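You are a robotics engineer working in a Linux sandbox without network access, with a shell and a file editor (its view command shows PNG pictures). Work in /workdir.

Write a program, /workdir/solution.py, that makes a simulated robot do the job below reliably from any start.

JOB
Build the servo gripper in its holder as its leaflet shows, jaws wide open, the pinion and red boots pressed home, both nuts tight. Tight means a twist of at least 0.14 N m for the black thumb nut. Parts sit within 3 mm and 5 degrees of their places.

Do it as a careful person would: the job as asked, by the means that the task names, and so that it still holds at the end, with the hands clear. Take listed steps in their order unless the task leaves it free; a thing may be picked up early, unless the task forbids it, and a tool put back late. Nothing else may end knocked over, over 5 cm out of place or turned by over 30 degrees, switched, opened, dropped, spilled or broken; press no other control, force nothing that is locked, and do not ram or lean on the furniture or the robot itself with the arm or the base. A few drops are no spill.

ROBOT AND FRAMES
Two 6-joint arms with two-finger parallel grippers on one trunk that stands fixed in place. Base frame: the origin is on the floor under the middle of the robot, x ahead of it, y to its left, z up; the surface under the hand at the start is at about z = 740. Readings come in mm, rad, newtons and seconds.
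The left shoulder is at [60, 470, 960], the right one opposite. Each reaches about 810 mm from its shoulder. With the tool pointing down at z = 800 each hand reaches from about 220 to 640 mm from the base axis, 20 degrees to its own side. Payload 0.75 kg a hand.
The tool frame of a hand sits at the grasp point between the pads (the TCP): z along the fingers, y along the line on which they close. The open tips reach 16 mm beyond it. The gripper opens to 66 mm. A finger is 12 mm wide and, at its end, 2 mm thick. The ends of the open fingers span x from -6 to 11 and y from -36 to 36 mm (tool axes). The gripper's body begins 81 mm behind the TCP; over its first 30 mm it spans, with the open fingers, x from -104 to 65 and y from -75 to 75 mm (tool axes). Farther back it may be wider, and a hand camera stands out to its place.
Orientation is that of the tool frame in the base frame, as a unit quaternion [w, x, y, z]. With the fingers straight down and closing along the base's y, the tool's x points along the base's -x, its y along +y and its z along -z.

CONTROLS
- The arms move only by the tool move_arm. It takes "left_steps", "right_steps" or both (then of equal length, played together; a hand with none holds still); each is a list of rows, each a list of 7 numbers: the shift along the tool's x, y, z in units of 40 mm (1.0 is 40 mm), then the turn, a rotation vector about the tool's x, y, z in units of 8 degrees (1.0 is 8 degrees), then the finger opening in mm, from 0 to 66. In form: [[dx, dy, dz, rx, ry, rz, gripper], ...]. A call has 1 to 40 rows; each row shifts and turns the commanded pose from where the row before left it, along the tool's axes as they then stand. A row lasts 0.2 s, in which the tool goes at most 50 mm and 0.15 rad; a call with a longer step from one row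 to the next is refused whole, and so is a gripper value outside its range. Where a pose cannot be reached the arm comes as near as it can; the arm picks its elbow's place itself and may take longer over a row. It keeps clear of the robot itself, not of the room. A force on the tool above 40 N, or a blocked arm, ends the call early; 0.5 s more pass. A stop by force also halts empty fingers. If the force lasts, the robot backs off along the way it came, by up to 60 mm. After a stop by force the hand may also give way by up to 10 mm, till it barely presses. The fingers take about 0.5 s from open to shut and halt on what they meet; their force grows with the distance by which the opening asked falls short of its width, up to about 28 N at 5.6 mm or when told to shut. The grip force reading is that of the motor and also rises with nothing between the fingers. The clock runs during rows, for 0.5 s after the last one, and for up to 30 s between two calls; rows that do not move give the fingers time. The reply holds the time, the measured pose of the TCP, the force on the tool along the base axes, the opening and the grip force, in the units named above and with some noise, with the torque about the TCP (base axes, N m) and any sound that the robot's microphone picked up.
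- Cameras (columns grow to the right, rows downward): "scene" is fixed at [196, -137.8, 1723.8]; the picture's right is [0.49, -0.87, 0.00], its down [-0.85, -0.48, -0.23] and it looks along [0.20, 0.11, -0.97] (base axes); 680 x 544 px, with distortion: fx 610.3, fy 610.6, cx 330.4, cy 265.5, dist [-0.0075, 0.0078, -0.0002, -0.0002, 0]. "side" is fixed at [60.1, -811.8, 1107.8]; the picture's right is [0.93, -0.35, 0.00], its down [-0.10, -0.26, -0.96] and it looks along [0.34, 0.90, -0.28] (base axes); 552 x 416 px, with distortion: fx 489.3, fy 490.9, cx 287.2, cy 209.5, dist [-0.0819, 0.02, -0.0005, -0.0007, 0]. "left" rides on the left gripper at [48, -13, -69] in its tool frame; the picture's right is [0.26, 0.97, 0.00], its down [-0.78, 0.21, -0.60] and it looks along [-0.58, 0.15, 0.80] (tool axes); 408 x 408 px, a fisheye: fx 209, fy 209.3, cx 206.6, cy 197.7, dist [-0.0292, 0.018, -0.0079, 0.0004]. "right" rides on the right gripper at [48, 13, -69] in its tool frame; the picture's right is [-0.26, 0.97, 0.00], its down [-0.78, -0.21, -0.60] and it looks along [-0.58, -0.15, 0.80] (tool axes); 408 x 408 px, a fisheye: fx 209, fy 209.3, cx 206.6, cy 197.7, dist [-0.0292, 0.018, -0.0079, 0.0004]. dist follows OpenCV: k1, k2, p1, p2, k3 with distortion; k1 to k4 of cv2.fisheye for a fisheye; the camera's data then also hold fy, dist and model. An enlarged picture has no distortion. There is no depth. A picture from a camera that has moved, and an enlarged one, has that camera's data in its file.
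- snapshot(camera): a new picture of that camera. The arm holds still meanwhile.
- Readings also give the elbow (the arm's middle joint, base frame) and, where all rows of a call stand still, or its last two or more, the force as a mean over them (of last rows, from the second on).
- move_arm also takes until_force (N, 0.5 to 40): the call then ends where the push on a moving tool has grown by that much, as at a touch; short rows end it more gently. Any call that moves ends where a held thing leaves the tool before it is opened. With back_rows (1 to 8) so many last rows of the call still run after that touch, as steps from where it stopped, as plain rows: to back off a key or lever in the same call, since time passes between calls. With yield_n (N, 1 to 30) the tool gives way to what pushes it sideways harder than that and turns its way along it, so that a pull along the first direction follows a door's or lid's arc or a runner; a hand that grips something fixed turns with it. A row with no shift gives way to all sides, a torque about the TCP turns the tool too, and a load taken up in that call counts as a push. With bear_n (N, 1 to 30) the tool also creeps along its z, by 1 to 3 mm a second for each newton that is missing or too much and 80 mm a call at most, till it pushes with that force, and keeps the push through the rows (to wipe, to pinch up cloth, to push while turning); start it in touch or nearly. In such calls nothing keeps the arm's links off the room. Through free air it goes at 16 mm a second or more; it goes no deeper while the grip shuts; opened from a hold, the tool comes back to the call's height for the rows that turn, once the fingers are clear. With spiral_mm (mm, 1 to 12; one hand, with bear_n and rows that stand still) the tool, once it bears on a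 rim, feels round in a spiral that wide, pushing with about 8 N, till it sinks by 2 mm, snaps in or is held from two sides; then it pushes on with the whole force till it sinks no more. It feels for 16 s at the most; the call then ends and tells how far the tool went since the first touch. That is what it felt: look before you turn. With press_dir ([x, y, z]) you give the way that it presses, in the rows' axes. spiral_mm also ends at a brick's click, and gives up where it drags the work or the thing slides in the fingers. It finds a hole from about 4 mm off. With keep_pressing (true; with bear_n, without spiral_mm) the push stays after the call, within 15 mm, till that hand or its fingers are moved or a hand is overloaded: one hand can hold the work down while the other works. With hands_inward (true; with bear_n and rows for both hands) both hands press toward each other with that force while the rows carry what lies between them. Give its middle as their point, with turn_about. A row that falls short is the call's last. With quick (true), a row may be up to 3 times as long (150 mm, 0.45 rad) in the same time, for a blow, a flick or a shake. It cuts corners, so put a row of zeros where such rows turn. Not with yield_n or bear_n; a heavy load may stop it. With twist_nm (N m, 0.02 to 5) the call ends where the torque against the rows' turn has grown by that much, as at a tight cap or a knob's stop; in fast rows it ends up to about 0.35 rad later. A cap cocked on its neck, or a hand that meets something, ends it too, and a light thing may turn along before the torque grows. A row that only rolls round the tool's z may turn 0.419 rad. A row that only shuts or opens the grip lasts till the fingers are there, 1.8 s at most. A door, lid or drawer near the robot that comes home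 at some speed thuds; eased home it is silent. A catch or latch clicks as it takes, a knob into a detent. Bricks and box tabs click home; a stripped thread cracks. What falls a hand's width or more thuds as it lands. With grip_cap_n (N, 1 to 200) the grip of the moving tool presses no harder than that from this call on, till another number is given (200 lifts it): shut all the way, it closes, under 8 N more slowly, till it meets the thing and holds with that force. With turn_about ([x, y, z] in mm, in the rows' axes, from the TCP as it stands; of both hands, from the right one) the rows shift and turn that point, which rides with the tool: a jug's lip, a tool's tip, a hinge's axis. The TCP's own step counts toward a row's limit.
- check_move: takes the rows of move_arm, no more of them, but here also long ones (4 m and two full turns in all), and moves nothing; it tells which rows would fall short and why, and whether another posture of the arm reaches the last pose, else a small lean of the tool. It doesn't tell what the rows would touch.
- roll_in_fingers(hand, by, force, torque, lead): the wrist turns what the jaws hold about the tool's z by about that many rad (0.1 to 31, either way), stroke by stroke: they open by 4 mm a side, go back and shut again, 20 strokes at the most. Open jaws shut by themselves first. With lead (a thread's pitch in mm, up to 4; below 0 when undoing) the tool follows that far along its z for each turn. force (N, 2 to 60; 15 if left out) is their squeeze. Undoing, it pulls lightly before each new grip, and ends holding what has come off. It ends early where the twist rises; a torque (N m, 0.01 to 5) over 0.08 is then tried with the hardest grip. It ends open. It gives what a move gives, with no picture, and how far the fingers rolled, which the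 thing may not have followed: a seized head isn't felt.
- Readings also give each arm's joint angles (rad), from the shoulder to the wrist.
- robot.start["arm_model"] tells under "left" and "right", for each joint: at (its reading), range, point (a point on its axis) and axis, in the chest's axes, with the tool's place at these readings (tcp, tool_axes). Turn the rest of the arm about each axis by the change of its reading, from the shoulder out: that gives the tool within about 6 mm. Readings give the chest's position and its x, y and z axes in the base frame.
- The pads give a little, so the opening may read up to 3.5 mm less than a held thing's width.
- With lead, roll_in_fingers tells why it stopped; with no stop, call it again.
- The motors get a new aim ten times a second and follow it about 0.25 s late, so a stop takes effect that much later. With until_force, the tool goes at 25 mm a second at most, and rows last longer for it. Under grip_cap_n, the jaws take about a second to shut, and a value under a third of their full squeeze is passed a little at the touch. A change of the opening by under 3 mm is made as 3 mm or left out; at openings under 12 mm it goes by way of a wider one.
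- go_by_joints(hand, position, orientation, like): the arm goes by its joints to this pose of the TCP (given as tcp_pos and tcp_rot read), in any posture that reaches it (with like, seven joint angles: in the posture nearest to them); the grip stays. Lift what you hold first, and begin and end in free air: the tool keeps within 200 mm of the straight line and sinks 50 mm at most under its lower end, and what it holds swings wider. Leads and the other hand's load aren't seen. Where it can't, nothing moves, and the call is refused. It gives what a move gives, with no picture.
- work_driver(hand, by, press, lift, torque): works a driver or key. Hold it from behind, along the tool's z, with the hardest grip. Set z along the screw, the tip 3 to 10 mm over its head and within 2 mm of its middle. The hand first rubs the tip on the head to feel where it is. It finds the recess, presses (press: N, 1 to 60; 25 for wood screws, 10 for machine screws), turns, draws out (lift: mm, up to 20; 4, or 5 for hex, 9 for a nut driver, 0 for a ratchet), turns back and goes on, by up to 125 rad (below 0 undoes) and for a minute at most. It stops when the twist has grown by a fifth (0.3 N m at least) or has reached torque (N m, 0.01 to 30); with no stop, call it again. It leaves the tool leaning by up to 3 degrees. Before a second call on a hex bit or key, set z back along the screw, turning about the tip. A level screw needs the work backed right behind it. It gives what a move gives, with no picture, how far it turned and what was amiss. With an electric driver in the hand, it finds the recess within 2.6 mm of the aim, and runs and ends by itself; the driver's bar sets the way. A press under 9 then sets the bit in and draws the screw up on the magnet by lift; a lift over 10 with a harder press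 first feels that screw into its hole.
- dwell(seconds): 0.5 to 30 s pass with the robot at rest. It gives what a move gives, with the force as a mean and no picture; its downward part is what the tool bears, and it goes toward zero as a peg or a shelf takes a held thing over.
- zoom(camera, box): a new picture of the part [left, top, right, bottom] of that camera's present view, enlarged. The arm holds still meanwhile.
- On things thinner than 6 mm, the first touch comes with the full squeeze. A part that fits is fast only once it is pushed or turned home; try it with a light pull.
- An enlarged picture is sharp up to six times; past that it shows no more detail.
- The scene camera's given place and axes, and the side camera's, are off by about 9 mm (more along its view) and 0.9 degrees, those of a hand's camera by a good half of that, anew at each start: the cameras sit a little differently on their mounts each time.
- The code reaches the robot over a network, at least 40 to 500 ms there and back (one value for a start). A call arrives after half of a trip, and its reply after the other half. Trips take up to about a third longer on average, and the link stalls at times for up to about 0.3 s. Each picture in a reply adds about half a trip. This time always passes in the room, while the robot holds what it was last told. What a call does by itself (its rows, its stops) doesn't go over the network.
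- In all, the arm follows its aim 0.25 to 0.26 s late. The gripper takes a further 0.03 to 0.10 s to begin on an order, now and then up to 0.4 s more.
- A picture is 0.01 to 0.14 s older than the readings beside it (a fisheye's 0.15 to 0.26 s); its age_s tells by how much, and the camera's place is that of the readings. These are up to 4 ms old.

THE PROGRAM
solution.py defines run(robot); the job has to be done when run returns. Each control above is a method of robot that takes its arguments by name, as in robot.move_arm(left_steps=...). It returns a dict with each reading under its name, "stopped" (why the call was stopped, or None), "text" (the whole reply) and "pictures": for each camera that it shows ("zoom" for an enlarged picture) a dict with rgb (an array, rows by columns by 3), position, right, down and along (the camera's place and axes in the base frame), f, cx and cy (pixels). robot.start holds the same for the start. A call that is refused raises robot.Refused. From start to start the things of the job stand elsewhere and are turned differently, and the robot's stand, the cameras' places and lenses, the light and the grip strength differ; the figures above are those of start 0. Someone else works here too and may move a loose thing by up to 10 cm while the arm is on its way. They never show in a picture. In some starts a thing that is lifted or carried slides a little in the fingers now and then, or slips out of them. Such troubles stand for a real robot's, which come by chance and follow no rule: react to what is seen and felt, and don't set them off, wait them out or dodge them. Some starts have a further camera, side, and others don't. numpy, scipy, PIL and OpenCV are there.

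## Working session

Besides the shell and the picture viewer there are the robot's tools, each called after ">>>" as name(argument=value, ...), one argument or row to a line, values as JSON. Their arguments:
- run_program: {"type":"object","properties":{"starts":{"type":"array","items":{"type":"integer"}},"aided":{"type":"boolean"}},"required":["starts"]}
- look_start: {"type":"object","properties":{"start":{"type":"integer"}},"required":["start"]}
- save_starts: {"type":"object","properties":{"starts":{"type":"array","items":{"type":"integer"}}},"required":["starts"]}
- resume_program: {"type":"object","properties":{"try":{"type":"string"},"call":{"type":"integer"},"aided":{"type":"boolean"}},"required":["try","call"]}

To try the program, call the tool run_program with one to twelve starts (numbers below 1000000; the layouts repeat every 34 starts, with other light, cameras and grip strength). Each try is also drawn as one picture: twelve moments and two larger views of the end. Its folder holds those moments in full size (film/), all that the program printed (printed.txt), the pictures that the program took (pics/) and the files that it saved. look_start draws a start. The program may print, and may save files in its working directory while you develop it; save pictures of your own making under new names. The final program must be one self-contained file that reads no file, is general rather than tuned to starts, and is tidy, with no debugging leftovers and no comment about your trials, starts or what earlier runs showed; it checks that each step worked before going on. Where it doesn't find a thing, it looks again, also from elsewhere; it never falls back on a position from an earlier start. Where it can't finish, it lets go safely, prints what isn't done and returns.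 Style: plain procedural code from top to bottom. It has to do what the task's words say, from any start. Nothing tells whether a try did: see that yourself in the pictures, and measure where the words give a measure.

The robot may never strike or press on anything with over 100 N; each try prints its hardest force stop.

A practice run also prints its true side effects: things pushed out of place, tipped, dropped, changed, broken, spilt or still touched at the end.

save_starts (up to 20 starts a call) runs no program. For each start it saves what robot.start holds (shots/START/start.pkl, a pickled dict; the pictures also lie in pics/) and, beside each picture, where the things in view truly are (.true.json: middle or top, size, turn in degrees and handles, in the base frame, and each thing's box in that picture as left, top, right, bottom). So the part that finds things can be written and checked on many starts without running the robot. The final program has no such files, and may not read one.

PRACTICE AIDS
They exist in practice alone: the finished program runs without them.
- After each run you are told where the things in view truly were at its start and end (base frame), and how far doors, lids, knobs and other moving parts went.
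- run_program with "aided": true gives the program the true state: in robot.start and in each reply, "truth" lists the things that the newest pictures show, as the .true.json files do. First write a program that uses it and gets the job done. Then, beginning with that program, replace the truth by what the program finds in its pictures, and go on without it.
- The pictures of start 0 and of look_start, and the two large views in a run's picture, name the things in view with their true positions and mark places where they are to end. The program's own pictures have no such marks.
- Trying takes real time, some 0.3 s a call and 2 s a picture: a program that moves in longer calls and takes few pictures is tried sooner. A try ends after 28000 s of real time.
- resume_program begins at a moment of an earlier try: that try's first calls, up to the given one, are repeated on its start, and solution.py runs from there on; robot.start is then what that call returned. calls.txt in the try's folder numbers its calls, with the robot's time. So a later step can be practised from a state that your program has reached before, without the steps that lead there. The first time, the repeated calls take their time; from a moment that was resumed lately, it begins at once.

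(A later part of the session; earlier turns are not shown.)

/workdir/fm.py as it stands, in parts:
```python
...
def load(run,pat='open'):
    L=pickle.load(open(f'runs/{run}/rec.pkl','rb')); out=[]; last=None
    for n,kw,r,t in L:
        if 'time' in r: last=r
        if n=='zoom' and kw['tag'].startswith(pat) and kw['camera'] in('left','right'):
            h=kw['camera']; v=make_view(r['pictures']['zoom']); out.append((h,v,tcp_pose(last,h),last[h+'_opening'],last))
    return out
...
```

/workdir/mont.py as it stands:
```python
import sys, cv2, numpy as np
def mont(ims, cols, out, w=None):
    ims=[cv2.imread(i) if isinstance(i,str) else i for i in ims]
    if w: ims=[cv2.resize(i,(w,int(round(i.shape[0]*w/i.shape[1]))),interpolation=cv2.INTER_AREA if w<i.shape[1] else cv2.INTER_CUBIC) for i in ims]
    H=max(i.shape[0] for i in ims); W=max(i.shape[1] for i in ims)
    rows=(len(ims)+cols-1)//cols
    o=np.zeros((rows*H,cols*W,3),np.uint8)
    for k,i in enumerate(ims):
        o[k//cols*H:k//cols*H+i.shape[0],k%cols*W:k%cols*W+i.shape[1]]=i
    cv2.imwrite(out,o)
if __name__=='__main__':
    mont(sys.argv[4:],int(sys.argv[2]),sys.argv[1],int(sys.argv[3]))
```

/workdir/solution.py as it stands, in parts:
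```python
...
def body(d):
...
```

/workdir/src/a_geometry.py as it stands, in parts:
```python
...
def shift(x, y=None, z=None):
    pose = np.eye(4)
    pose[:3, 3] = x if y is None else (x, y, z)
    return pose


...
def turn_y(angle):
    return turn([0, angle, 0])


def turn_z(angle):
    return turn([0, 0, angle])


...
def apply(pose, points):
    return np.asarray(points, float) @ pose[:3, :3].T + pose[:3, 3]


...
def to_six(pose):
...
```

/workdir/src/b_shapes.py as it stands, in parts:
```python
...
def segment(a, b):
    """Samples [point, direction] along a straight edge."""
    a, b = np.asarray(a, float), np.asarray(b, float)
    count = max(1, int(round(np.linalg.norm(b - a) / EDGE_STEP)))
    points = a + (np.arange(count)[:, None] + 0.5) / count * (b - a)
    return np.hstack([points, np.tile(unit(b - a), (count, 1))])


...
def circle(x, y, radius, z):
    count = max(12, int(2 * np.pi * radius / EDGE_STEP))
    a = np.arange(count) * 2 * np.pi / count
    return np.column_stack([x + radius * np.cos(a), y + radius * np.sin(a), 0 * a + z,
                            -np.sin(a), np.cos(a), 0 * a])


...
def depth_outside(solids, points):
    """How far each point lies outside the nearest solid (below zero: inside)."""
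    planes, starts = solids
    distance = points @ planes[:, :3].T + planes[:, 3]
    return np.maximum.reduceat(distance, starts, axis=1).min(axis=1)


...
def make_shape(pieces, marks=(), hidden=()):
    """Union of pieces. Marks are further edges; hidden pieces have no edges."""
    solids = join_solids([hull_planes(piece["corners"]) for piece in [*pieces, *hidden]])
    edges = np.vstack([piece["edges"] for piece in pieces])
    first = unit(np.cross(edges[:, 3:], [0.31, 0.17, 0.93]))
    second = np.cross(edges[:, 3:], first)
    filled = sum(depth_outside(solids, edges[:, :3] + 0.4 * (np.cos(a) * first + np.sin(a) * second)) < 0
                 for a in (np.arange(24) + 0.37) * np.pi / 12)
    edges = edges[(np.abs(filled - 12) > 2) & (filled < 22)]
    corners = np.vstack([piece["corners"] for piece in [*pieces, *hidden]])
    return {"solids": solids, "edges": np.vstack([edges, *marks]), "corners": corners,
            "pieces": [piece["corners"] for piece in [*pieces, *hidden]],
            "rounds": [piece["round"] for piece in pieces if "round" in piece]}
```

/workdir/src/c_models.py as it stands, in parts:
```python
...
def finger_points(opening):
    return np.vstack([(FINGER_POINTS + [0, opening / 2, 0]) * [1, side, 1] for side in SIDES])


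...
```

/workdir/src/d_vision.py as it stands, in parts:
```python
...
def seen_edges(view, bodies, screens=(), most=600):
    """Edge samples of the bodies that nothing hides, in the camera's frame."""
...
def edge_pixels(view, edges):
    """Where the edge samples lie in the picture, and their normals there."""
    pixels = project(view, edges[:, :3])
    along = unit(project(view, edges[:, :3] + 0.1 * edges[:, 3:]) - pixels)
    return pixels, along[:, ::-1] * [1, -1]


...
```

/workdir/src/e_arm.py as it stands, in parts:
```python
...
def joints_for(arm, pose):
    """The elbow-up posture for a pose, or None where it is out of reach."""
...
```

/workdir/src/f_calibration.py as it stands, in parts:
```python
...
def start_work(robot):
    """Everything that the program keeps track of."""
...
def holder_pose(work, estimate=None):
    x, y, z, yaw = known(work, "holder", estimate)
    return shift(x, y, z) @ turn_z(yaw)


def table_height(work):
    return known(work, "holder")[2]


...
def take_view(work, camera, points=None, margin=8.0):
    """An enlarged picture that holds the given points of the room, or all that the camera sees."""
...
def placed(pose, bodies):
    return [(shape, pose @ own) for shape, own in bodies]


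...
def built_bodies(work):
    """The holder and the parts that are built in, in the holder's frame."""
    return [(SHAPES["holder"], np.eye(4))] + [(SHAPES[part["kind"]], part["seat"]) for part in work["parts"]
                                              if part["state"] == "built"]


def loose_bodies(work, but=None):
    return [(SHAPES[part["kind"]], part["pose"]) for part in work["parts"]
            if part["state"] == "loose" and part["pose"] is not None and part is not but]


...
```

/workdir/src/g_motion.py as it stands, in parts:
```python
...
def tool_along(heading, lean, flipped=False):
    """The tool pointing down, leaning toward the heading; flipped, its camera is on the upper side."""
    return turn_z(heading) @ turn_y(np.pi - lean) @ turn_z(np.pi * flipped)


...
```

```bash
cd /workdir && ls runs/007_start0/pics | head -8; head -5 runs/007_start0/calls.txt | cut -c1-200
cat > src/h_planning.py <<'E'
# ---------------------------------------------------------------------------
# Planning: which hand takes a part, and how, so that it can also build it in
# ---------------------------------------------------------------------------

# For each kind: the turns about its z that leave it the same, and how far above its seat it first meets something.
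SYMMETRY = {"servo": 1, "plate": 2, "pinion": 24, "rack": 1, "cover": 2, "nut": 24, "boot": 2}
ENTRY = {"servo": 25.5, "plate": 28.0, "pinion": 4.5, "rack": 9.0, "cover": 16.0, "nut": 8.0, "boot": 20.5}

# Where the fingertips may take a part: x, y, z, the heading across the closing line, the width, and a cost.
HOLDS = {
    "servo": [(x, 0, 30.5, 0, 20, 0.02 * abs(x)) for x in (-8, 0, 10)] + [(0, 0, 31.5, 90, 40, 0.3)],
    "plate": [(x, 0, 8.6, 0, 49.2, 0.03 * x) for x in (15, 21, 30)],
    "pinion": [(0, 0, 18, 0, 12, 0)],
    "rack": [(0, 0, 26, 0, 16, 0), (0, 0, 26, 90, 12, 0.2)],
    "cover": [(0, y, 4.8, 90, 36, 0.03 * y) for y in (0, 12, 20, 27)],
    "nut": [(0, 0, 10.5, 0, 21.4, 0)],
    "boot": [(0, 0, 13, 0, 22.8, 0)],
}


def grasps_for(kind):
    """Poses of the tool in the part's frame, each with the width that it grips and a cost."""
    grasps = []
    for x, y, z, heading, width, cost in HOLDS[kind]:
        for lean in np.arange(0 if SYMMETRY[kind] > 2 else -70, 71, 5):
            for flipped in (False, True):
                pose = shift(x, y, z) @ tool_along(heading * DEG, lean * DEG, flipped) @ shift(-TIP)
                grasps.append({"pose": pose, "width": width, "cost": cost + (lean / 40) ** 2})
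    return grasps


def posture_cost(arm, pose):
    """How near a pose takes the arm to its limits; infinite beyond them."""
    joints = joints_for(arm, pose)
    if joints is None:
        return np.inf
    reach = np.linalg.norm(pose[:3, 3] - pose[:3, 2] * HAND_LENGTH - arm["shoulder"])
    room = np.minimum(joints - arm["limits"][:, 0], arm["limits"][:, 1] - joints).min()
    if reach > SAFE_REACH + 2 or room < 0.16 or joints[4] < 0.28 or abs(joints[3]) > 1.8:
        return np.inf
    return (max(reach - 550, 0) / 28) ** 2 + (max(0.6 - joints[4], 0) / 0.3) ** 2 + (max(0.45 - room, 0) / 0.25) ** 2


def obstacles(work, but=None):
    """Everything that stands on the table, as bodies in the room."""
    return placed(holder_pose(work), built_bodies(work)) + loose_bodies(work, but) + work["fixtures"]


def clearance(bodies, points, enough):
    """The least distance of the points from the bodies, up to what is enough."""
    least = enough
    for shape, pose in bodies:
        own = (points - pose[:3, 3]) @ pose[:3, :3]
        near = np.all((own > shape["low"] - enough) & (own < shape["high"] + enough), axis=1)
        if near.any():
            least = min(least, depth_outside(shape["solids"], own[near]).min())
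    return least


def swept(points, heights):
    return np.vstack([points + height * UP for height in heights])


def crowding_cost(work, bodies, own, pose, opening):
    """How near the hand comes to things on its way down to the pose; infinite where it would touch."""
    hand, fingers = apply(pose, HAND_POINTS), apply(pose, finger_points(opening))
    over_table = hand[:, 2].min() - table_height(work)
    if over_table < 12 or fingers[:, 2].min() < table_height(work) + 0.5:
        return np.inf
    hand_room = clearance(bodies + [own], swept(hand, (0, 30)), 25)
    finger_room = clearance(bodies, swept(fingers, (0, 10, 25)), 5)
    if hand_room < 9 or finger_room < 0.9 or clearance([own], swept(fingers, (0, 10, 25)), 1) < 0.5:
        return np.inf
    return ((25 - hand_room) / 12) ** 2 + ((5 - finger_room) / 3.5) ** 2 + (max(60 - over_table, 0) / 35) ** 2


def best_hold(work, arm, kind, pose, grasp, bodies, gap):
    """The cheapest way to hold a part at a pose by a grasp: its cost, and the pose as it is then turned."""
    turned = [pose @ turn_z(2 * np.pi * k / SYMMETRY[kind]) for k in range(SYMMETRY[kind])]
    costs = [posture_cost(arm, each @ grasp["pose"]) for each in turned]
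    best = (np.inf, pose)
    for k in np.argsort(costs):
        if costs[k] >= best[0]:
            break
        cost = costs[k] + crowding_cost(work, bodies, (SHAPES[kind], pose), turned[k] @ grasp["pose"],
                                        grasp["width"] + 2 * gap)
        best = (cost, turned[k]) if cost < best[0] else best
    return best


def holds_at(work, part, pose, gap):
    """All pairs of arm and grasp that work with the part at a pose, the cheapest first."""
    bodies, found = obstacles(work, but=part), []
    for arm in work["arms"].values():
        for grasp in grasps_for(part["kind"]):
            cost = best_hold(work, arm, part["kind"], pose, grasp, bodies, gap)[0] + grasp["cost"]
            if cost < np.inf:
                found.append((cost, arm, grasp))
    return sorted(found, key=lambda hold: hold[0])


def best_of(work, part, holds, pose, gap, bodies, limit=np.inf):
    """Of holds that work elsewhere, the one that is cheapest when it also has to work at this pose."""
    best = (limit, None, None)
    for cost, arm, grasp in holds:
        if cost >= best[0]:
            break
        cost += best_hold(work, arm, part["kind"], pose, grasp, bodies, gap)[0]
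        best = (cost, arm, grasp) if cost < best[0] else best
    return best


def free_spots(work, part):
    """Poses of the part, lying as it does, on free patches of the mat."""
    shape, bodies = SHAPES[part["kind"]], obstacles(work, but=part)
    middle = apply(part["pose"], (shape["low"] + shape["high"]) / 2) * [1, 1, 0]
    radius = np.linalg.norm((apply(part["pose"], shape["corners"]) - middle)[:, :2], axis=1).max()
    spots = []
    for x, y in work["mat"]:
        column = np.array([[x, y, table_height(work) + z] for z in (3, 12)])
        room = clearance(bodies, column, radius + 35) - radius
        if room > 14 and mat_room(work, x, y) > radius + 8:
            spots.append((-min(room, 35) + 0.08 * np.hypot(x - 340, y), x, y))
    chosen = []
    for _, x, y in sorted(spots):
        if len(chosen) < 14 and all(np.hypot(x - a, y - b) > 55 for a, b in chosen):
            chosen.append((x, y))
    return [shift(x, y, 0) @ turn_z(angle) @ shift(-middle) @ part["pose"]
            for x, y in chosen for angle in np.arange(1 if SYMMETRY[part["kind"]] > 2 else 12) * 30 * DEG]


def plan(work, part, seat):
    """Arm and grasp, and the spot where the part has to be set down first (None: straight to its seat)."""
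    bodies = obstacles(work, but=part)
    at_seat = holds_at(work, part, seat, RELEASE_GAP)
    if not at_seat:
        return None
    direct, arm, grasp = best_of(work, part, at_seat, part["pose"], APPROACH_GAP, bodies)
    best = (direct, arm, grasp, None)
    if direct > at_seat[0][0] + DETOUR_COST:
        at_part = holds_at(work, part, part["pose"], APPROACH_GAP)
        for spot in free_spots(work, part) if at_part else []:
            spent = DETOUR_COST / 2 + best_of(work, part, at_seat[:40], spot, APPROACH_GAP, bodies,
                                              best[0] - DETOUR_COST / 2 - at_part[0][0] / 2)[0]
            cost, arm, grasp = best_of(work, part, at_part[:40], spot, APPROACH_GAP, bodies, 2 * (best[0] - spent))
            if arm is not None and spent + cost / 2 < best[0] - 1e-6:
                best = (spent + cost / 2, arm, grasp, spot)
    note("plan", part["kind"], "seat %.1f direct %.1f best %.1f" % (at_seat[0][0], direct, best[0]), best[1] and best[1]["hand"], best[2] and describe(best[2]), None if best[3] is None else best[3][:2, 3].round())  #D
    return best[1:] if best[1] is not None else None


E
python3 - <<'E'
s=open('/workdir/src/h_planning.py').read()
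s=s.replace('''# Where the fingertips may''','''APPROACH_GAP, RELEASE_GAP, DETOUR_COST = 6.0, 3.0, 5.0

# Where the fingertips may''')
open('/workdir/src/h_planning.py','w').write(s)
s=open('/workdir/src/b_shapes.py').read()
s=s.replace('''"corners": corners,
            "pieces"''','''"corners": corners,
            "low": corners.min(axis=0), "high": corners.max(axis=0),
            "pieces"''')
open('/workdir/src/b_shapes.py','w').write(s)
E
cat > src/k_steps.py <<'E'
SEATS = [("servo", shift(10, 0, 7.7)), ("plate", shift(0, 0, 45)), ("pinion", shift(0, 0, 45.5)),
         ("rack", shift(39.6, 0, 49)), ("rack", turn_z(np.pi) @ shift(39.6, 0, 49)), ("cover", shift(0, 0, 57)),
         ("nut", shift(0, STUD_Y, 65)), ("nut", shift(0, -STUD_Y, 65)),
         ("boot", shift(39.6, 0, 78.6)), ("boot", shift(-39.6, 0, 78.6))]
E
cat > devlib.py <<'E'
# development helpers, exec'd into the program's namespace
import pickle,os,json,sys,traceback,time as _time
DEV={'log':None,'t':0,'n':0,'calls':[],'truth':[],'sk':0,'sketch':True}
np.set_printoptions(suppress=True,linewidth=200,precision=2)
NAMES={'gripper housing':'holder','guide plate':'plate','gripper cover':'cover','gripper servo':'servo','rack jaw':'rack','pinion':'pinion','black thumb nut':'nut','finger boot':'boot'}
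def note(*a):
    import re
    s=re.sub(r'\[ ','[',re.sub(' +',' ',' '.join(str(x) for x in a)))
    print('%d %.0f %s'%(DEV['n'],DEV['t'],s),file=DEV['log'] or sys.stdout,flush=True)
def six(T):
    x=to_six(T); x[3:]/=DEG; return x.round(1)
def describe(g):
    T=g['pose']; return 'at %s z %s x %s'%(apply(T,TIP).round(),T[:3,2].round(2),T[:3,0].round(2))
def true_pose(n,ce,yaw):
    T=shift(ce[0],ce[1],740)@turn_z(yaw*DEG)
    if n=='rack': T=T@shift(25.5,-6.4,0)
    if n=='boot': T=T@shift(0,0,9.4)@turn_y(-np.pi/2)@shift(0,0,-12)
    return T
def draw(view,bodies,screens=(),scale=1,col=(255,255,0),im=None):
    if im is None: im=cv2.resize((255*(view['rgb'][...,::-1]/255)**.7).astype(np.uint8),None,fx=scale,fy=scale,interpolation=cv2.INTER_CUBIC)
    e=seen_edges(view,bodies,screens,most=1000) if bodies else []
    if len(e):
        px,n=edge_pixels(view,e)
        for u in px: cv2.circle(im,tuple(int(x) for x in np.round(((u+.5)*scale-.5)*16)),9,col,-1,cv2.LINE_AA,4)
    return im
def sketch(view,tag,bodies=(),screens=()):
    if not DEV['sketch']: return
    os.makedirs('dbg',exist_ok=True); im=draw(view,bodies,screens,1.25); DEV['sk']+=1
    cv2.putText(im,'%d %s'%(DEV['n'],tag),(3,14),0,.5,(255,255,255),1); cv2.imwrite('dbg/%04d_%03d_%s.jpg'%(DEV['n'],DEV['sk']%1000,tag.replace(' ','_')),im)
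def truth(kind):
    return [(t['centre'],t['yaw'],t['tilt'],t['foot_top_z']) for t in DEV['truth'] if NAMES.get(t['name'])==kind]
def peek(work,tag,point=None,size=45):
    """pictures for my own eyes"""
    p=apply(holder_pose(work),[0,0,65]) if point is None else point
    for cam in('side',):
        if cam in work['lenses']: sketch(take_view(work,cam,p+size*np.vstack([np.eye(3),-np.eye(3)]),0),'peek '+tag)
class Recorder:
    def __init__(s,robot): s.r=robot; s.start=robot.start; s.Refused=robot.Refused; DEV['truth']=robot.start.get('truth',[]); DEV['log']=open('log.txt','w'); DEV['calls'].append(('start',{},s.slim(robot.start)))
    def slim(s,r): return dict(r,pictures={k:{a:b for a,b in p.items() if a!='rgb'} for k,p in (r.get('pictures') or {}).items()})
    def __getattr__(s,name):
        def call(**kw):
            r=getattr(s.r,name)(**kw); DEV['n']+=1; DEV['t']=r.get('time',DEV['t']); DEV['truth']=r.get('truth',DEV['truth'])
            DEV['calls'].append((name,kw,s.slim(r))); DEV['last']=r
            extra=[l for l in r['text'].split('\n') if not l.startswith(('left_','right_','chest','time','left joints','right joints'))] if 'time' in r else []
            if extra: note('TEXT',' / '.join(extra)[:260])
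            return r
        return call
def checkpoint(work,tag):
    note('CHECKPOINT',tag,'cpu %.0f'%_time.process_time()); pickle.dump({k:v for k,v in work.items() if k!='robot'},open('state_%d.pkl'%DEV['n'],'wb'))
def dev_run(robot,body):
    rec=Recorder(robot)
    try: body(rec)
    except Exception: note(traceback.format_exc()); raise
    finally: note('END cpu %.0f'%_time.process_time()); pickle.dump(DEV['calls'],open('rec.pkl','wb'))
def survey_truth(work,T):
    t=[t for t in T if t['name']=='gripper housing'][0]
    work['estimate'][:4]=[*t['centre'][:2],740,t['yaw']*DEG]; work['doubt'][:4,:4]=np.diag([16,16,16,.0005])
    seen=set()
    for t in T:
        k=NAMES.get(t['name']); key=(k,tuple(t['centre']))
        if k and k!='holder' and key not in seen: seen.add(key); work['parts'].append(dict(kind=k,state='loose',pose=true_pose(k,t['centre'],t['yaw'])))
    hx,hy=work['estimate'][:2]
    a=np.array([[hx+168,y,740] for y in(hy-260,hy+260)]+[[hx+256,y,z] for y in(hy-260,hy+260) for z in(740,1010)])
    work['fixtures']=[(make_shape([{'corners':a,'edges':segment(a[0],a[1])}]),np.eye(4))]
    work['mat']=[(x,y) for x in np.arange(hx-230,hx+150,15) for y in np.arange(hy-200,hy+230,15)]
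if 'mat_room' not in globals():
  def mat_room(work,x,y):
    hx,hy=work['estimate'][:2]; return min(x-hx+240,hx+160-x,y-hy+220,hy+230-y)
E
cat > base.py <<'E'
import os
os.environ.setdefault('OMP_NUM_THREADS','1'); os.environ.setdefault('OPENBLAS_NUM_THREADS','1')
import pickle,sys,glob,re
import numpy as np
for f in sorted(glob.glob('/workdir/src/*.py'))+['/workdir/devlib.py']: exec(compile(open(f).read(),f,'exec'))
from mont import mont
DEV['sketch']=False
class Still:
    def __init__(s,n): s.start=pickle.load(open(f'/workdir/shots/{n}/start.pkl','rb'))
def all_truth(n):
    import json
    T=[]
    for f in glob.glob(f'/workdir/shots/{n}/pics/*.true.json'):
        j=json.load(open(f)); T+=j if isinstance(j,list) else j['things']
    return T
E
cat > t8.py <<'E'
from base import *
import time
for n in map(int,sys.argv[1:]):
    work=start_work(Still(n)); survey_truth(work,all_truth(n)); print('start',n,work['estimate'][:2],len(work['parts']))
    for kind,seat in SEATS:
        c=[p for p in work['parts'] if p['kind']==kind and p['state']=='loose']
        if not c: work['parts'].append(dict(kind=kind,state='built',seat=seat)); continue
        t=time.time(); r=plan(work,c[0],holder_pose(work)@seat); 
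        if r is None: print('  NONE',kind)
        if time.time()-t>3: print('   slow %.1f'%(time.time()-t))
        c[0].update(state='built',seat=seat)
E
time python3 t8.py 0 2 8 14 | cut -c1-150; python3 -c "
from base import *
for n in range(20): print([t['centre'][:2] for t in all_truth(n) if t['name']=='gripper housing'][0],end=' ')"
```

```text
000_left.json
000_left.png
000_right.json
000_right.png
000_scene.json
000_scene.png
000_side.json
000_side.png
1 2.9 s move_arm
2 5.5 s move_arm
3 5.8 s snapshot
4 6.3 s zoom
5 12.7 s move_arm
start 0 [485. -55.] 10
0 0 plan servo seat 0.6 direct 3.0 best 3.0 right at [0. 0. 31.] z [-0.57 0. -0.82] x [0.82 0. -0.57] None
0 0 plan plate seat 0.7 direct 3.6 best 3.6 left at [30. 0. 9.] z [-0.5 0. -0.87] x [-0.87 0. 0.5 ] None
0 0 plan pinion seat 0.2 direct 0.2 best 0.2 right at [0. 0. 18.] z [0.26 0. -0.97] x [-0.97 0. -0.26] None
0 0 plan rack seat 0.1 direct 0.3 best 0.3 right at [0. 0. 26.] z [-0.09 0. -1. ] x [-1. 0. 0.09] None
0 0 plan rack seat 0.7 direct 1.1 best 1.1 right at [0. 0. 26.] z [-0. -0.5 -0.87] x [-0. -0.87 0.5 ] None
0 0 plan cover seat 1.0 direct 1.0 best 1.0 right at [0. 27. 5.] z [-0. -0.17 -0.98] x [-0. -0.98 0.17] None
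0 0 plan nut seat 0.3 direct 0.3 best 0.3 right at [0. 0. 11.] z [0.34 0. -0.94] x [-0.94 0. -0.34] None
0 0 plan nut seat 0.1 direct inf best inf None None None
  NONE nut
0 0 plan boot seat 0.1 direct inf best inf None None None
  NONE boot
0 0 plan boot seat 0.6 direct 2.6 best 2.6 right at [0. 0. 13.] z [0.82 0. -0.57] x [0.57 0. 0.82] None
start 2 [485.  -5.] 10
0 0 plan servo seat 1.5 direct 1.8 best 1.8 right at [0. 0. 32.] z [0. 0.5 -0.87] x [-0. 0.87 0.5 ] None
0 0 plan plate seat 1.2 direct 1.5 best 1.5 left at [21. 0. 9.] z [-0.42 0. -0.91] x [-0.91 0. 0.42] None
0 0 plan pinion seat 0.5 direct 0.5 best 0.5 right at [0. 0. 18.] z [0.42 0. -0.91] x [0.91 0. 0.42] None
0 0 plan rack seat 0.4 direct 2.8 best 2.8 left at [0. 0. 26.] z [0.57 0. -0.82] x [0.82 0. 0.57] None
0 0 plan rack seat 0.5 direct 0.5 best 0.5 left at [0. 0. 26.] z [-0.42 0. -0.91] x [-0.91 0. 0.42] None
0 0 plan cover seat 1.6 direct 1.7 best 1.7 right at [0. 27. 5.] z [-0. -0.42 -0.91] x [-0. -0.91 0.42] None
0 0 plan nut seat 0.7 direct 0.9 best 0.9 right at [0. 0. 10.] z [0.5 0. -0.87] x [0.87 0. 0.5 ] None
0 0 plan nut seat 0.3 direct 0.3 best 0.3 left at [0. 0. 11.] z [0.34 0. -0.94] x [0.94 0. 0.34] None
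0 0 plan boot seat 0.3 direct 2.5 best 2.5 right at [0. 0. 13.] z [0.82 0. -0.57] x [0.57 0. 0.82] None
0 0 plan boot seat 0.4 direct 7.8 best 7.8 left at [0. 0. 13.] z [0.94 0. -0.34] x [0.34 0. 0.94] None
start 8 [485.  45.] 10
0 0 plan servo seat 1.2 direct 1.3 best 1.3 left at [0. 0. 32.] z [0. 0.34 -0.94] x [-0. 0.94 0.34] None
0 0 plan plate seat 0.8 direct 0.8 best 0.8 left at [15. 0. 9.] z [-0.26 0. -0.97] x [-0.97 0. 0.26] None
0 0 plan pinion seat 0.3 direct 2.1 best 2.1 right at [0. 0. 18.] z [0.57 0. -0.82] x [-0.82 0. -0.57] None
0 0 plan rack seat 0.8 direct 0.8 best 0.8 left at [0. 0. 26.] z [0.5 0. -0.87] x [0.87 0. 0.5 ] None
0 0 plan rack seat 0.1 direct 0.1 best 0.1 left at [0. 0. 26.] z [-0.17 0. -0.98] x [-0.98 0. 0.17] None
0 0 plan cover seat 1.1 direct 5.9 best 5.9 right at [0. 27. 5.] z [-0. -0.64 -0.77] x [-0. 0.77 -0.64] None
0 0 plan nut seat 0.4 direct 1.1 best 1.1 left at [0. 0. 10.] z [0.42 0. -0.91] x [0.91 0. 0.42] None
0 0 plan nut seat 0.1 direct 0.3 best 0.3 left at [0. 0. 11.] z [0.34 0. -0.94] x [0.94 0. 0.34] None
0 0 plan boot seat 0.8 direct 4.1 best 4.1 left at [0. 0. 13.] z [-0.87 0. -0.5 ] x [-0.5 0. 0.87] None
0 0 plan boot seat 0.1 direct 4.9 best 4.9 right at [0. 0. 13.] z [-0.87 0. -0.5 ] x [-0.5 0. 0.87] None
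start 14 [485.  95.] 10
0 0 plan servo seat 0.5 direct 0.5 best 0.5 left at [0. 0. 31.] z [0. 0.17 -0.98] x [-0. 0.98 0.17] None
0 0 plan plate seat 0.5 direct 0.7 best 0.7 left at [15. 0. 9.] z [-0.26 0. -0.97] x [-0.97 0. 0.26] None
0 0 plan pinion seat 0.1 direct 5.5 best 5.2 right at [0. 0. 18.] z [0.71 0. -0.71] x [-0.71 0. -0.71] [270. 15.]
0 0 plan rack seat 0.3 direct 0.3 best 0.3 left at [0. 0. 26.] z [0.34 0. -0.94] x [0.94 0. 0.34] None
0 0 plan rack seat 0.0 direct 0.0 best 0.0 left at [0. 0. 26.] z [0. 0. -1.] x [-1. 0. -0.] None
0 0 plan cover seat 0.9 direct 2.9 best 2.9 left at [0. 27. 5.] z [0. 0. -1.] x [-0. -1. -0.] None
0 0 plan nut seat 0.2 direct 1.0 best 1.0 left at [0. 0. 10.] z [0.42 0. -0.91] x [0.91 0. 0.42] None
0 0 plan nut seat 0.0 direct 0.0 best 0.0 left at [0. 0. 10.] z [0. 0. -1.] x [1. 0. 0.] None
0 0 plan boot seat 0.3 direct 3.1 best 3.1 left at [0. 0. 13.] z [-0.87 0. -0.5 ] x [-0.5 0. 0.87] None
0 0 plan boot seat 0.0 direct inf best inf None None None
  NONE boot
[485.0, -55.0] 
real	0m6.679s
user	0m6.602s
sys	0m0.065s
Traceback (most recent call last):
  File "<string>", line 3, in <module>
    for n in range(20): print([t['centre'][:2] for t in all_truth(n) if t['name']=='gripper housing'][0],end=' ')
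                              ~~~~~~~~~~~~~~~~~~~~~~~~~~~~~~~~~~~~~~~~~~~~~~~~~~~~~~~~~~~~~~~~~~~~~~~^^^
IndexError: list index out of range
```

```bash
cd /workdir; ls; wc -l src/*.py devlib.py base.py; cat src/a_geometry.py src/b_shapes.py
```

```text
__pycache__
base.py
dev0.py
devlib.py
fm.py
kin0.py
lay.py
lay2.py
lib0.py
meas.py
mont.py
pics
plot.py
pm.py
rect.py
runs
shots
show.py
solution.py
src
start0
t1.py
t2.py
t3.py
t4.py
t5.py
t6.py
t7.py
t8.py
v
   95 src/a_geometry.py
  100 src/b_shapes.py
  118 src/c_models.py
  191 src/d_vision.py
   59 src/e_arm.py
  188 src/f_calibration.py
  181 src/g_motion.py
  153 src/h_planning.py
    4 src/k_steps.py
   68 devlib.py
   15 base.py
 1172 total
import cv2
import numpy as np
from scipy.spatial import ConvexHull

# ---------------------------------------------------------------------------
# Poses: 4 x 4 matrices, millimetres and radians
# ---------------------------------------------------------------------------

DEG = np.pi / 180
UP = np.array([0.0, 0.0, 1.0])


def unit(v):
    return np.asarray(v, float) / (np.linalg.norm(v, axis=-1, keepdims=True) + 1e-12)


def shift(x, y=None, z=None):
    pose = np.eye(4)
    pose[:3, 3] = x if y is None else (x, y, z)
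    return pose


def turn(vector):
    pose = np.eye(4)
    pose[:3, :3] = cv2.Rodrigues(np.asarray(vector, float))[0]
    return pose


def turn_x(angle):
    return turn([angle, 0, 0])


def turn_y(angle):
    return turn([0, angle, 0])


def turn_z(angle):
    return turn([0, 0, angle])


def inverse(pose):
    result = np.eye(4)
    result[:3, :3] = pose[:3, :3].T
    result[:3, 3] = -pose[:3, :3].T @ pose[:3, 3]
    return result


def apply(pose, points):
    return np.asarray(points, float) @ pose[:3, :3].T + pose[:3, 3]


def from_six(six):
    """Pose from a shift and a rotation vector."""
    return shift(six[:3]) @ turn(six[3:])


def to_six(pose):
    rot = pose[:3, :3]
    axis = np.array([rot[2, 1] - rot[1, 2], rot[0, 2] - rot[2, 0], rot[1, 0] - rot[0, 1]]) / 2
    sine, cosine = np.linalg.norm(axis), (np.trace(rot) - 1) / 2
    if cosine < -0.99:
        vector = cv2.Rodrigues(np.ascontiguousarray(rot))[0].ravel()
    else:
        vector = axis * (np.arctan2(sine, cosine) / sine if sine > 1e-9 else 1.0)
    return np.concatenate([pose[:3, 3], vector])


def yaw_of(pose):
    return np.arctan2(pose[1, 0] - pose[0, 1], pose[0, 0] + pose[1, 1])


def tilt_of(pose):
    return np.arccos(np.clip(pose[2, 2], -1, 1))


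def wrap(angle, period=2 * np.pi):
    return (angle + period / 2) % period - period / 2


def spread(mm, degrees):
    """The covariance of a pose, from one or three standard deviations of each kind."""
    return np.diag(np.concatenate([np.ones(3) * mm, np.ones(3) * degrees * DEG]) ** 2)


def between(start, end, share):
    """The pose that share of the way along the straight line and the shortest turn."""
    pose = start @ turn(to_six(inverse(start) @ end)[3:] * share)
    pose[:3, 3] = start[:3, 3] + share * (end[:3, 3] - start[:3, 3])
    return pose


def lifted(pose, height):
    return shift(0, 0, height) @ pose


# ---------------------------------------------------------------------------
# Shapes: convex solids (what they hide and hit) and their edges (what is seen)
# ---------------------------------------------------------------------------

EDGE_STEP = 1.5


def hull_planes(corners):
    """Faces [nx, ny, nz, d] of the convex hull; inside is n.p + d < 0."""
    planes = ConvexHull(corners).equations
    return planes[np.unique(planes.round(4), axis=0, return_index=True)[1]]


def segment(a, b):
    """Samples [point, direction] along a straight edge."""
    a, b = np.asarray(a, float), np.asarray(b, float)
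    count = max(1, int(round(np.linalg.norm(b - a) / EDGE_STEP)))
    points = a + (np.arange(count)[:, None] + 0.5) / count * (b - a)
    return np.hstack([points, np.tile(unit(b - a), (count, 1))])


def outline(polygon, z):
    return np.vstack([segment([*a, z], [*b, z]) for a, b in zip(polygon, np.roll(polygon, -1, 0))])


def circle(x, y, radius, z):
    count = max(12, int(2 * np.pi * radius / EDGE_STEP))
    a = np.arange(count) * 2 * np.pi / count
    return np.column_stack([x + radius * np.cos(a), y + radius * np.sin(a), 0 * a + z,
                            -np.sin(a), np.cos(a), 0 * a])


def rectangle(x0, x1, y0, y1):
    return np.array([[x0, y0], [x1, y0], [x1, y1], [x0, y1]], float)


def raised(polygon, z0, z1):
    return np.array([[x, y, z] for z in (z0, z1) for x, y in polygon])


def block(x0, x1, y0, y1, z0, z1):
    polygon = rectangle(x0, x1, y0, y1)
    edges = [outline(polygon, z0), outline(polygon, z1)]
    edges += [segment([x, y, z0], [x, y, z1]) for x, y in polygon]
    return {"corners": raised(polygon, z0, z1), "edges": np.vstack(edges)}


def loft(near, far):
    """The solid between two polygons in space; the far one's sides are no edges."""
    edges = [segment(a, b) for a, b in [*zip(near, far), *zip(near, np.roll(near, -1, 0))]]
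    return {"corners": np.vstack([near, far]).astype(float), "edges": np.vstack(edges)}


def rounded_slab(half_x, half_y, radius, z0, z1):
    polygon = []
    for quarter, (sx, sy) in enumerate([(1, 1), (-1, 1), (-1, -1), (1, -1)]):
        for a in (quarter + np.linspace(0, 1, 4)) * np.pi / 2:
            polygon.append([sx * (half_x - radius) + radius * np.cos(a),
                            sy * (half_y - radius) + radius * np.sin(a)])
    polygon = np.array(polygon)
    return {"corners": raised(polygon, z0, z1),
            "edges": np.vstack([outline(polygon, z0), outline(polygon, z1)])}


def cylinder(x, y, radius, z0, z1, rims=(0, 1)):
    a = np.arange(16) * np.pi / 8
    polygon = np.column_stack([x + radius * np.cos(a), y + radius * np.sin(a)])
    edges = [np.zeros((0, 6))] + [circle(x, y, radius, (z0, z1)[rim]) for rim in rims]
    return {"corners": raised(polygon, z0, z1), "edges": np.vstack(edges),
            "round": (x, y, radius, z0, z1)}


def depth_outside(solids, points):
    """How far each point lies outside the nearest solid (below zero: inside)."""
    planes, starts = solids
    distance = points @ planes[:, :3].T + planes[:, 3]
    return np.maximum.reduceat(distance, starts, axis=1).min(axis=1)


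def join_solids(plane_sets):
    starts = np.cumsum([0] + [len(planes) for planes in plane_sets[:-1]])
    return np.vstack(plane_sets), starts


def make_shape(pieces, marks=(), hidden=()):
    """Union of pieces. Marks are further edges; hidden pieces have no edges."""
    solids = join_solids([hull_planes(piece["corners"]) for piece in [*pieces, *hidden]])
    edges = np.vstack([piece["edges"] for piece in pieces])
    first = unit(np.cross(edges[:, 3:], [0.31, 0.17, 0.93]))
    second = np.cross(edges[:, 3:], first)
    filled = sum(depth_outside(solids, edges[:, :3] + 0.4 * (np.cos(a) * first + np.sin(a) * second)) < 0
                 for a in (np.arange(24) + 0.37) * np.pi / 12)
    edges = edges[(np.abs(filled - 12) > 2) & (filled < 22)]
    corners = np.vstack([piece["corners"] for piece in [*pieces, *hidden]])
    return {"solids": solids, "edges": np.vstack([edges, *marks]), "corners": corners,
            "low": corners.min(axis=0), "high": corners.max(axis=0),
            "pieces": [piece["corners"] for piece in [*pieces, *hidden]],
            "rounds": [piece["round"] for piece in pieces if "round" in piece]}
```

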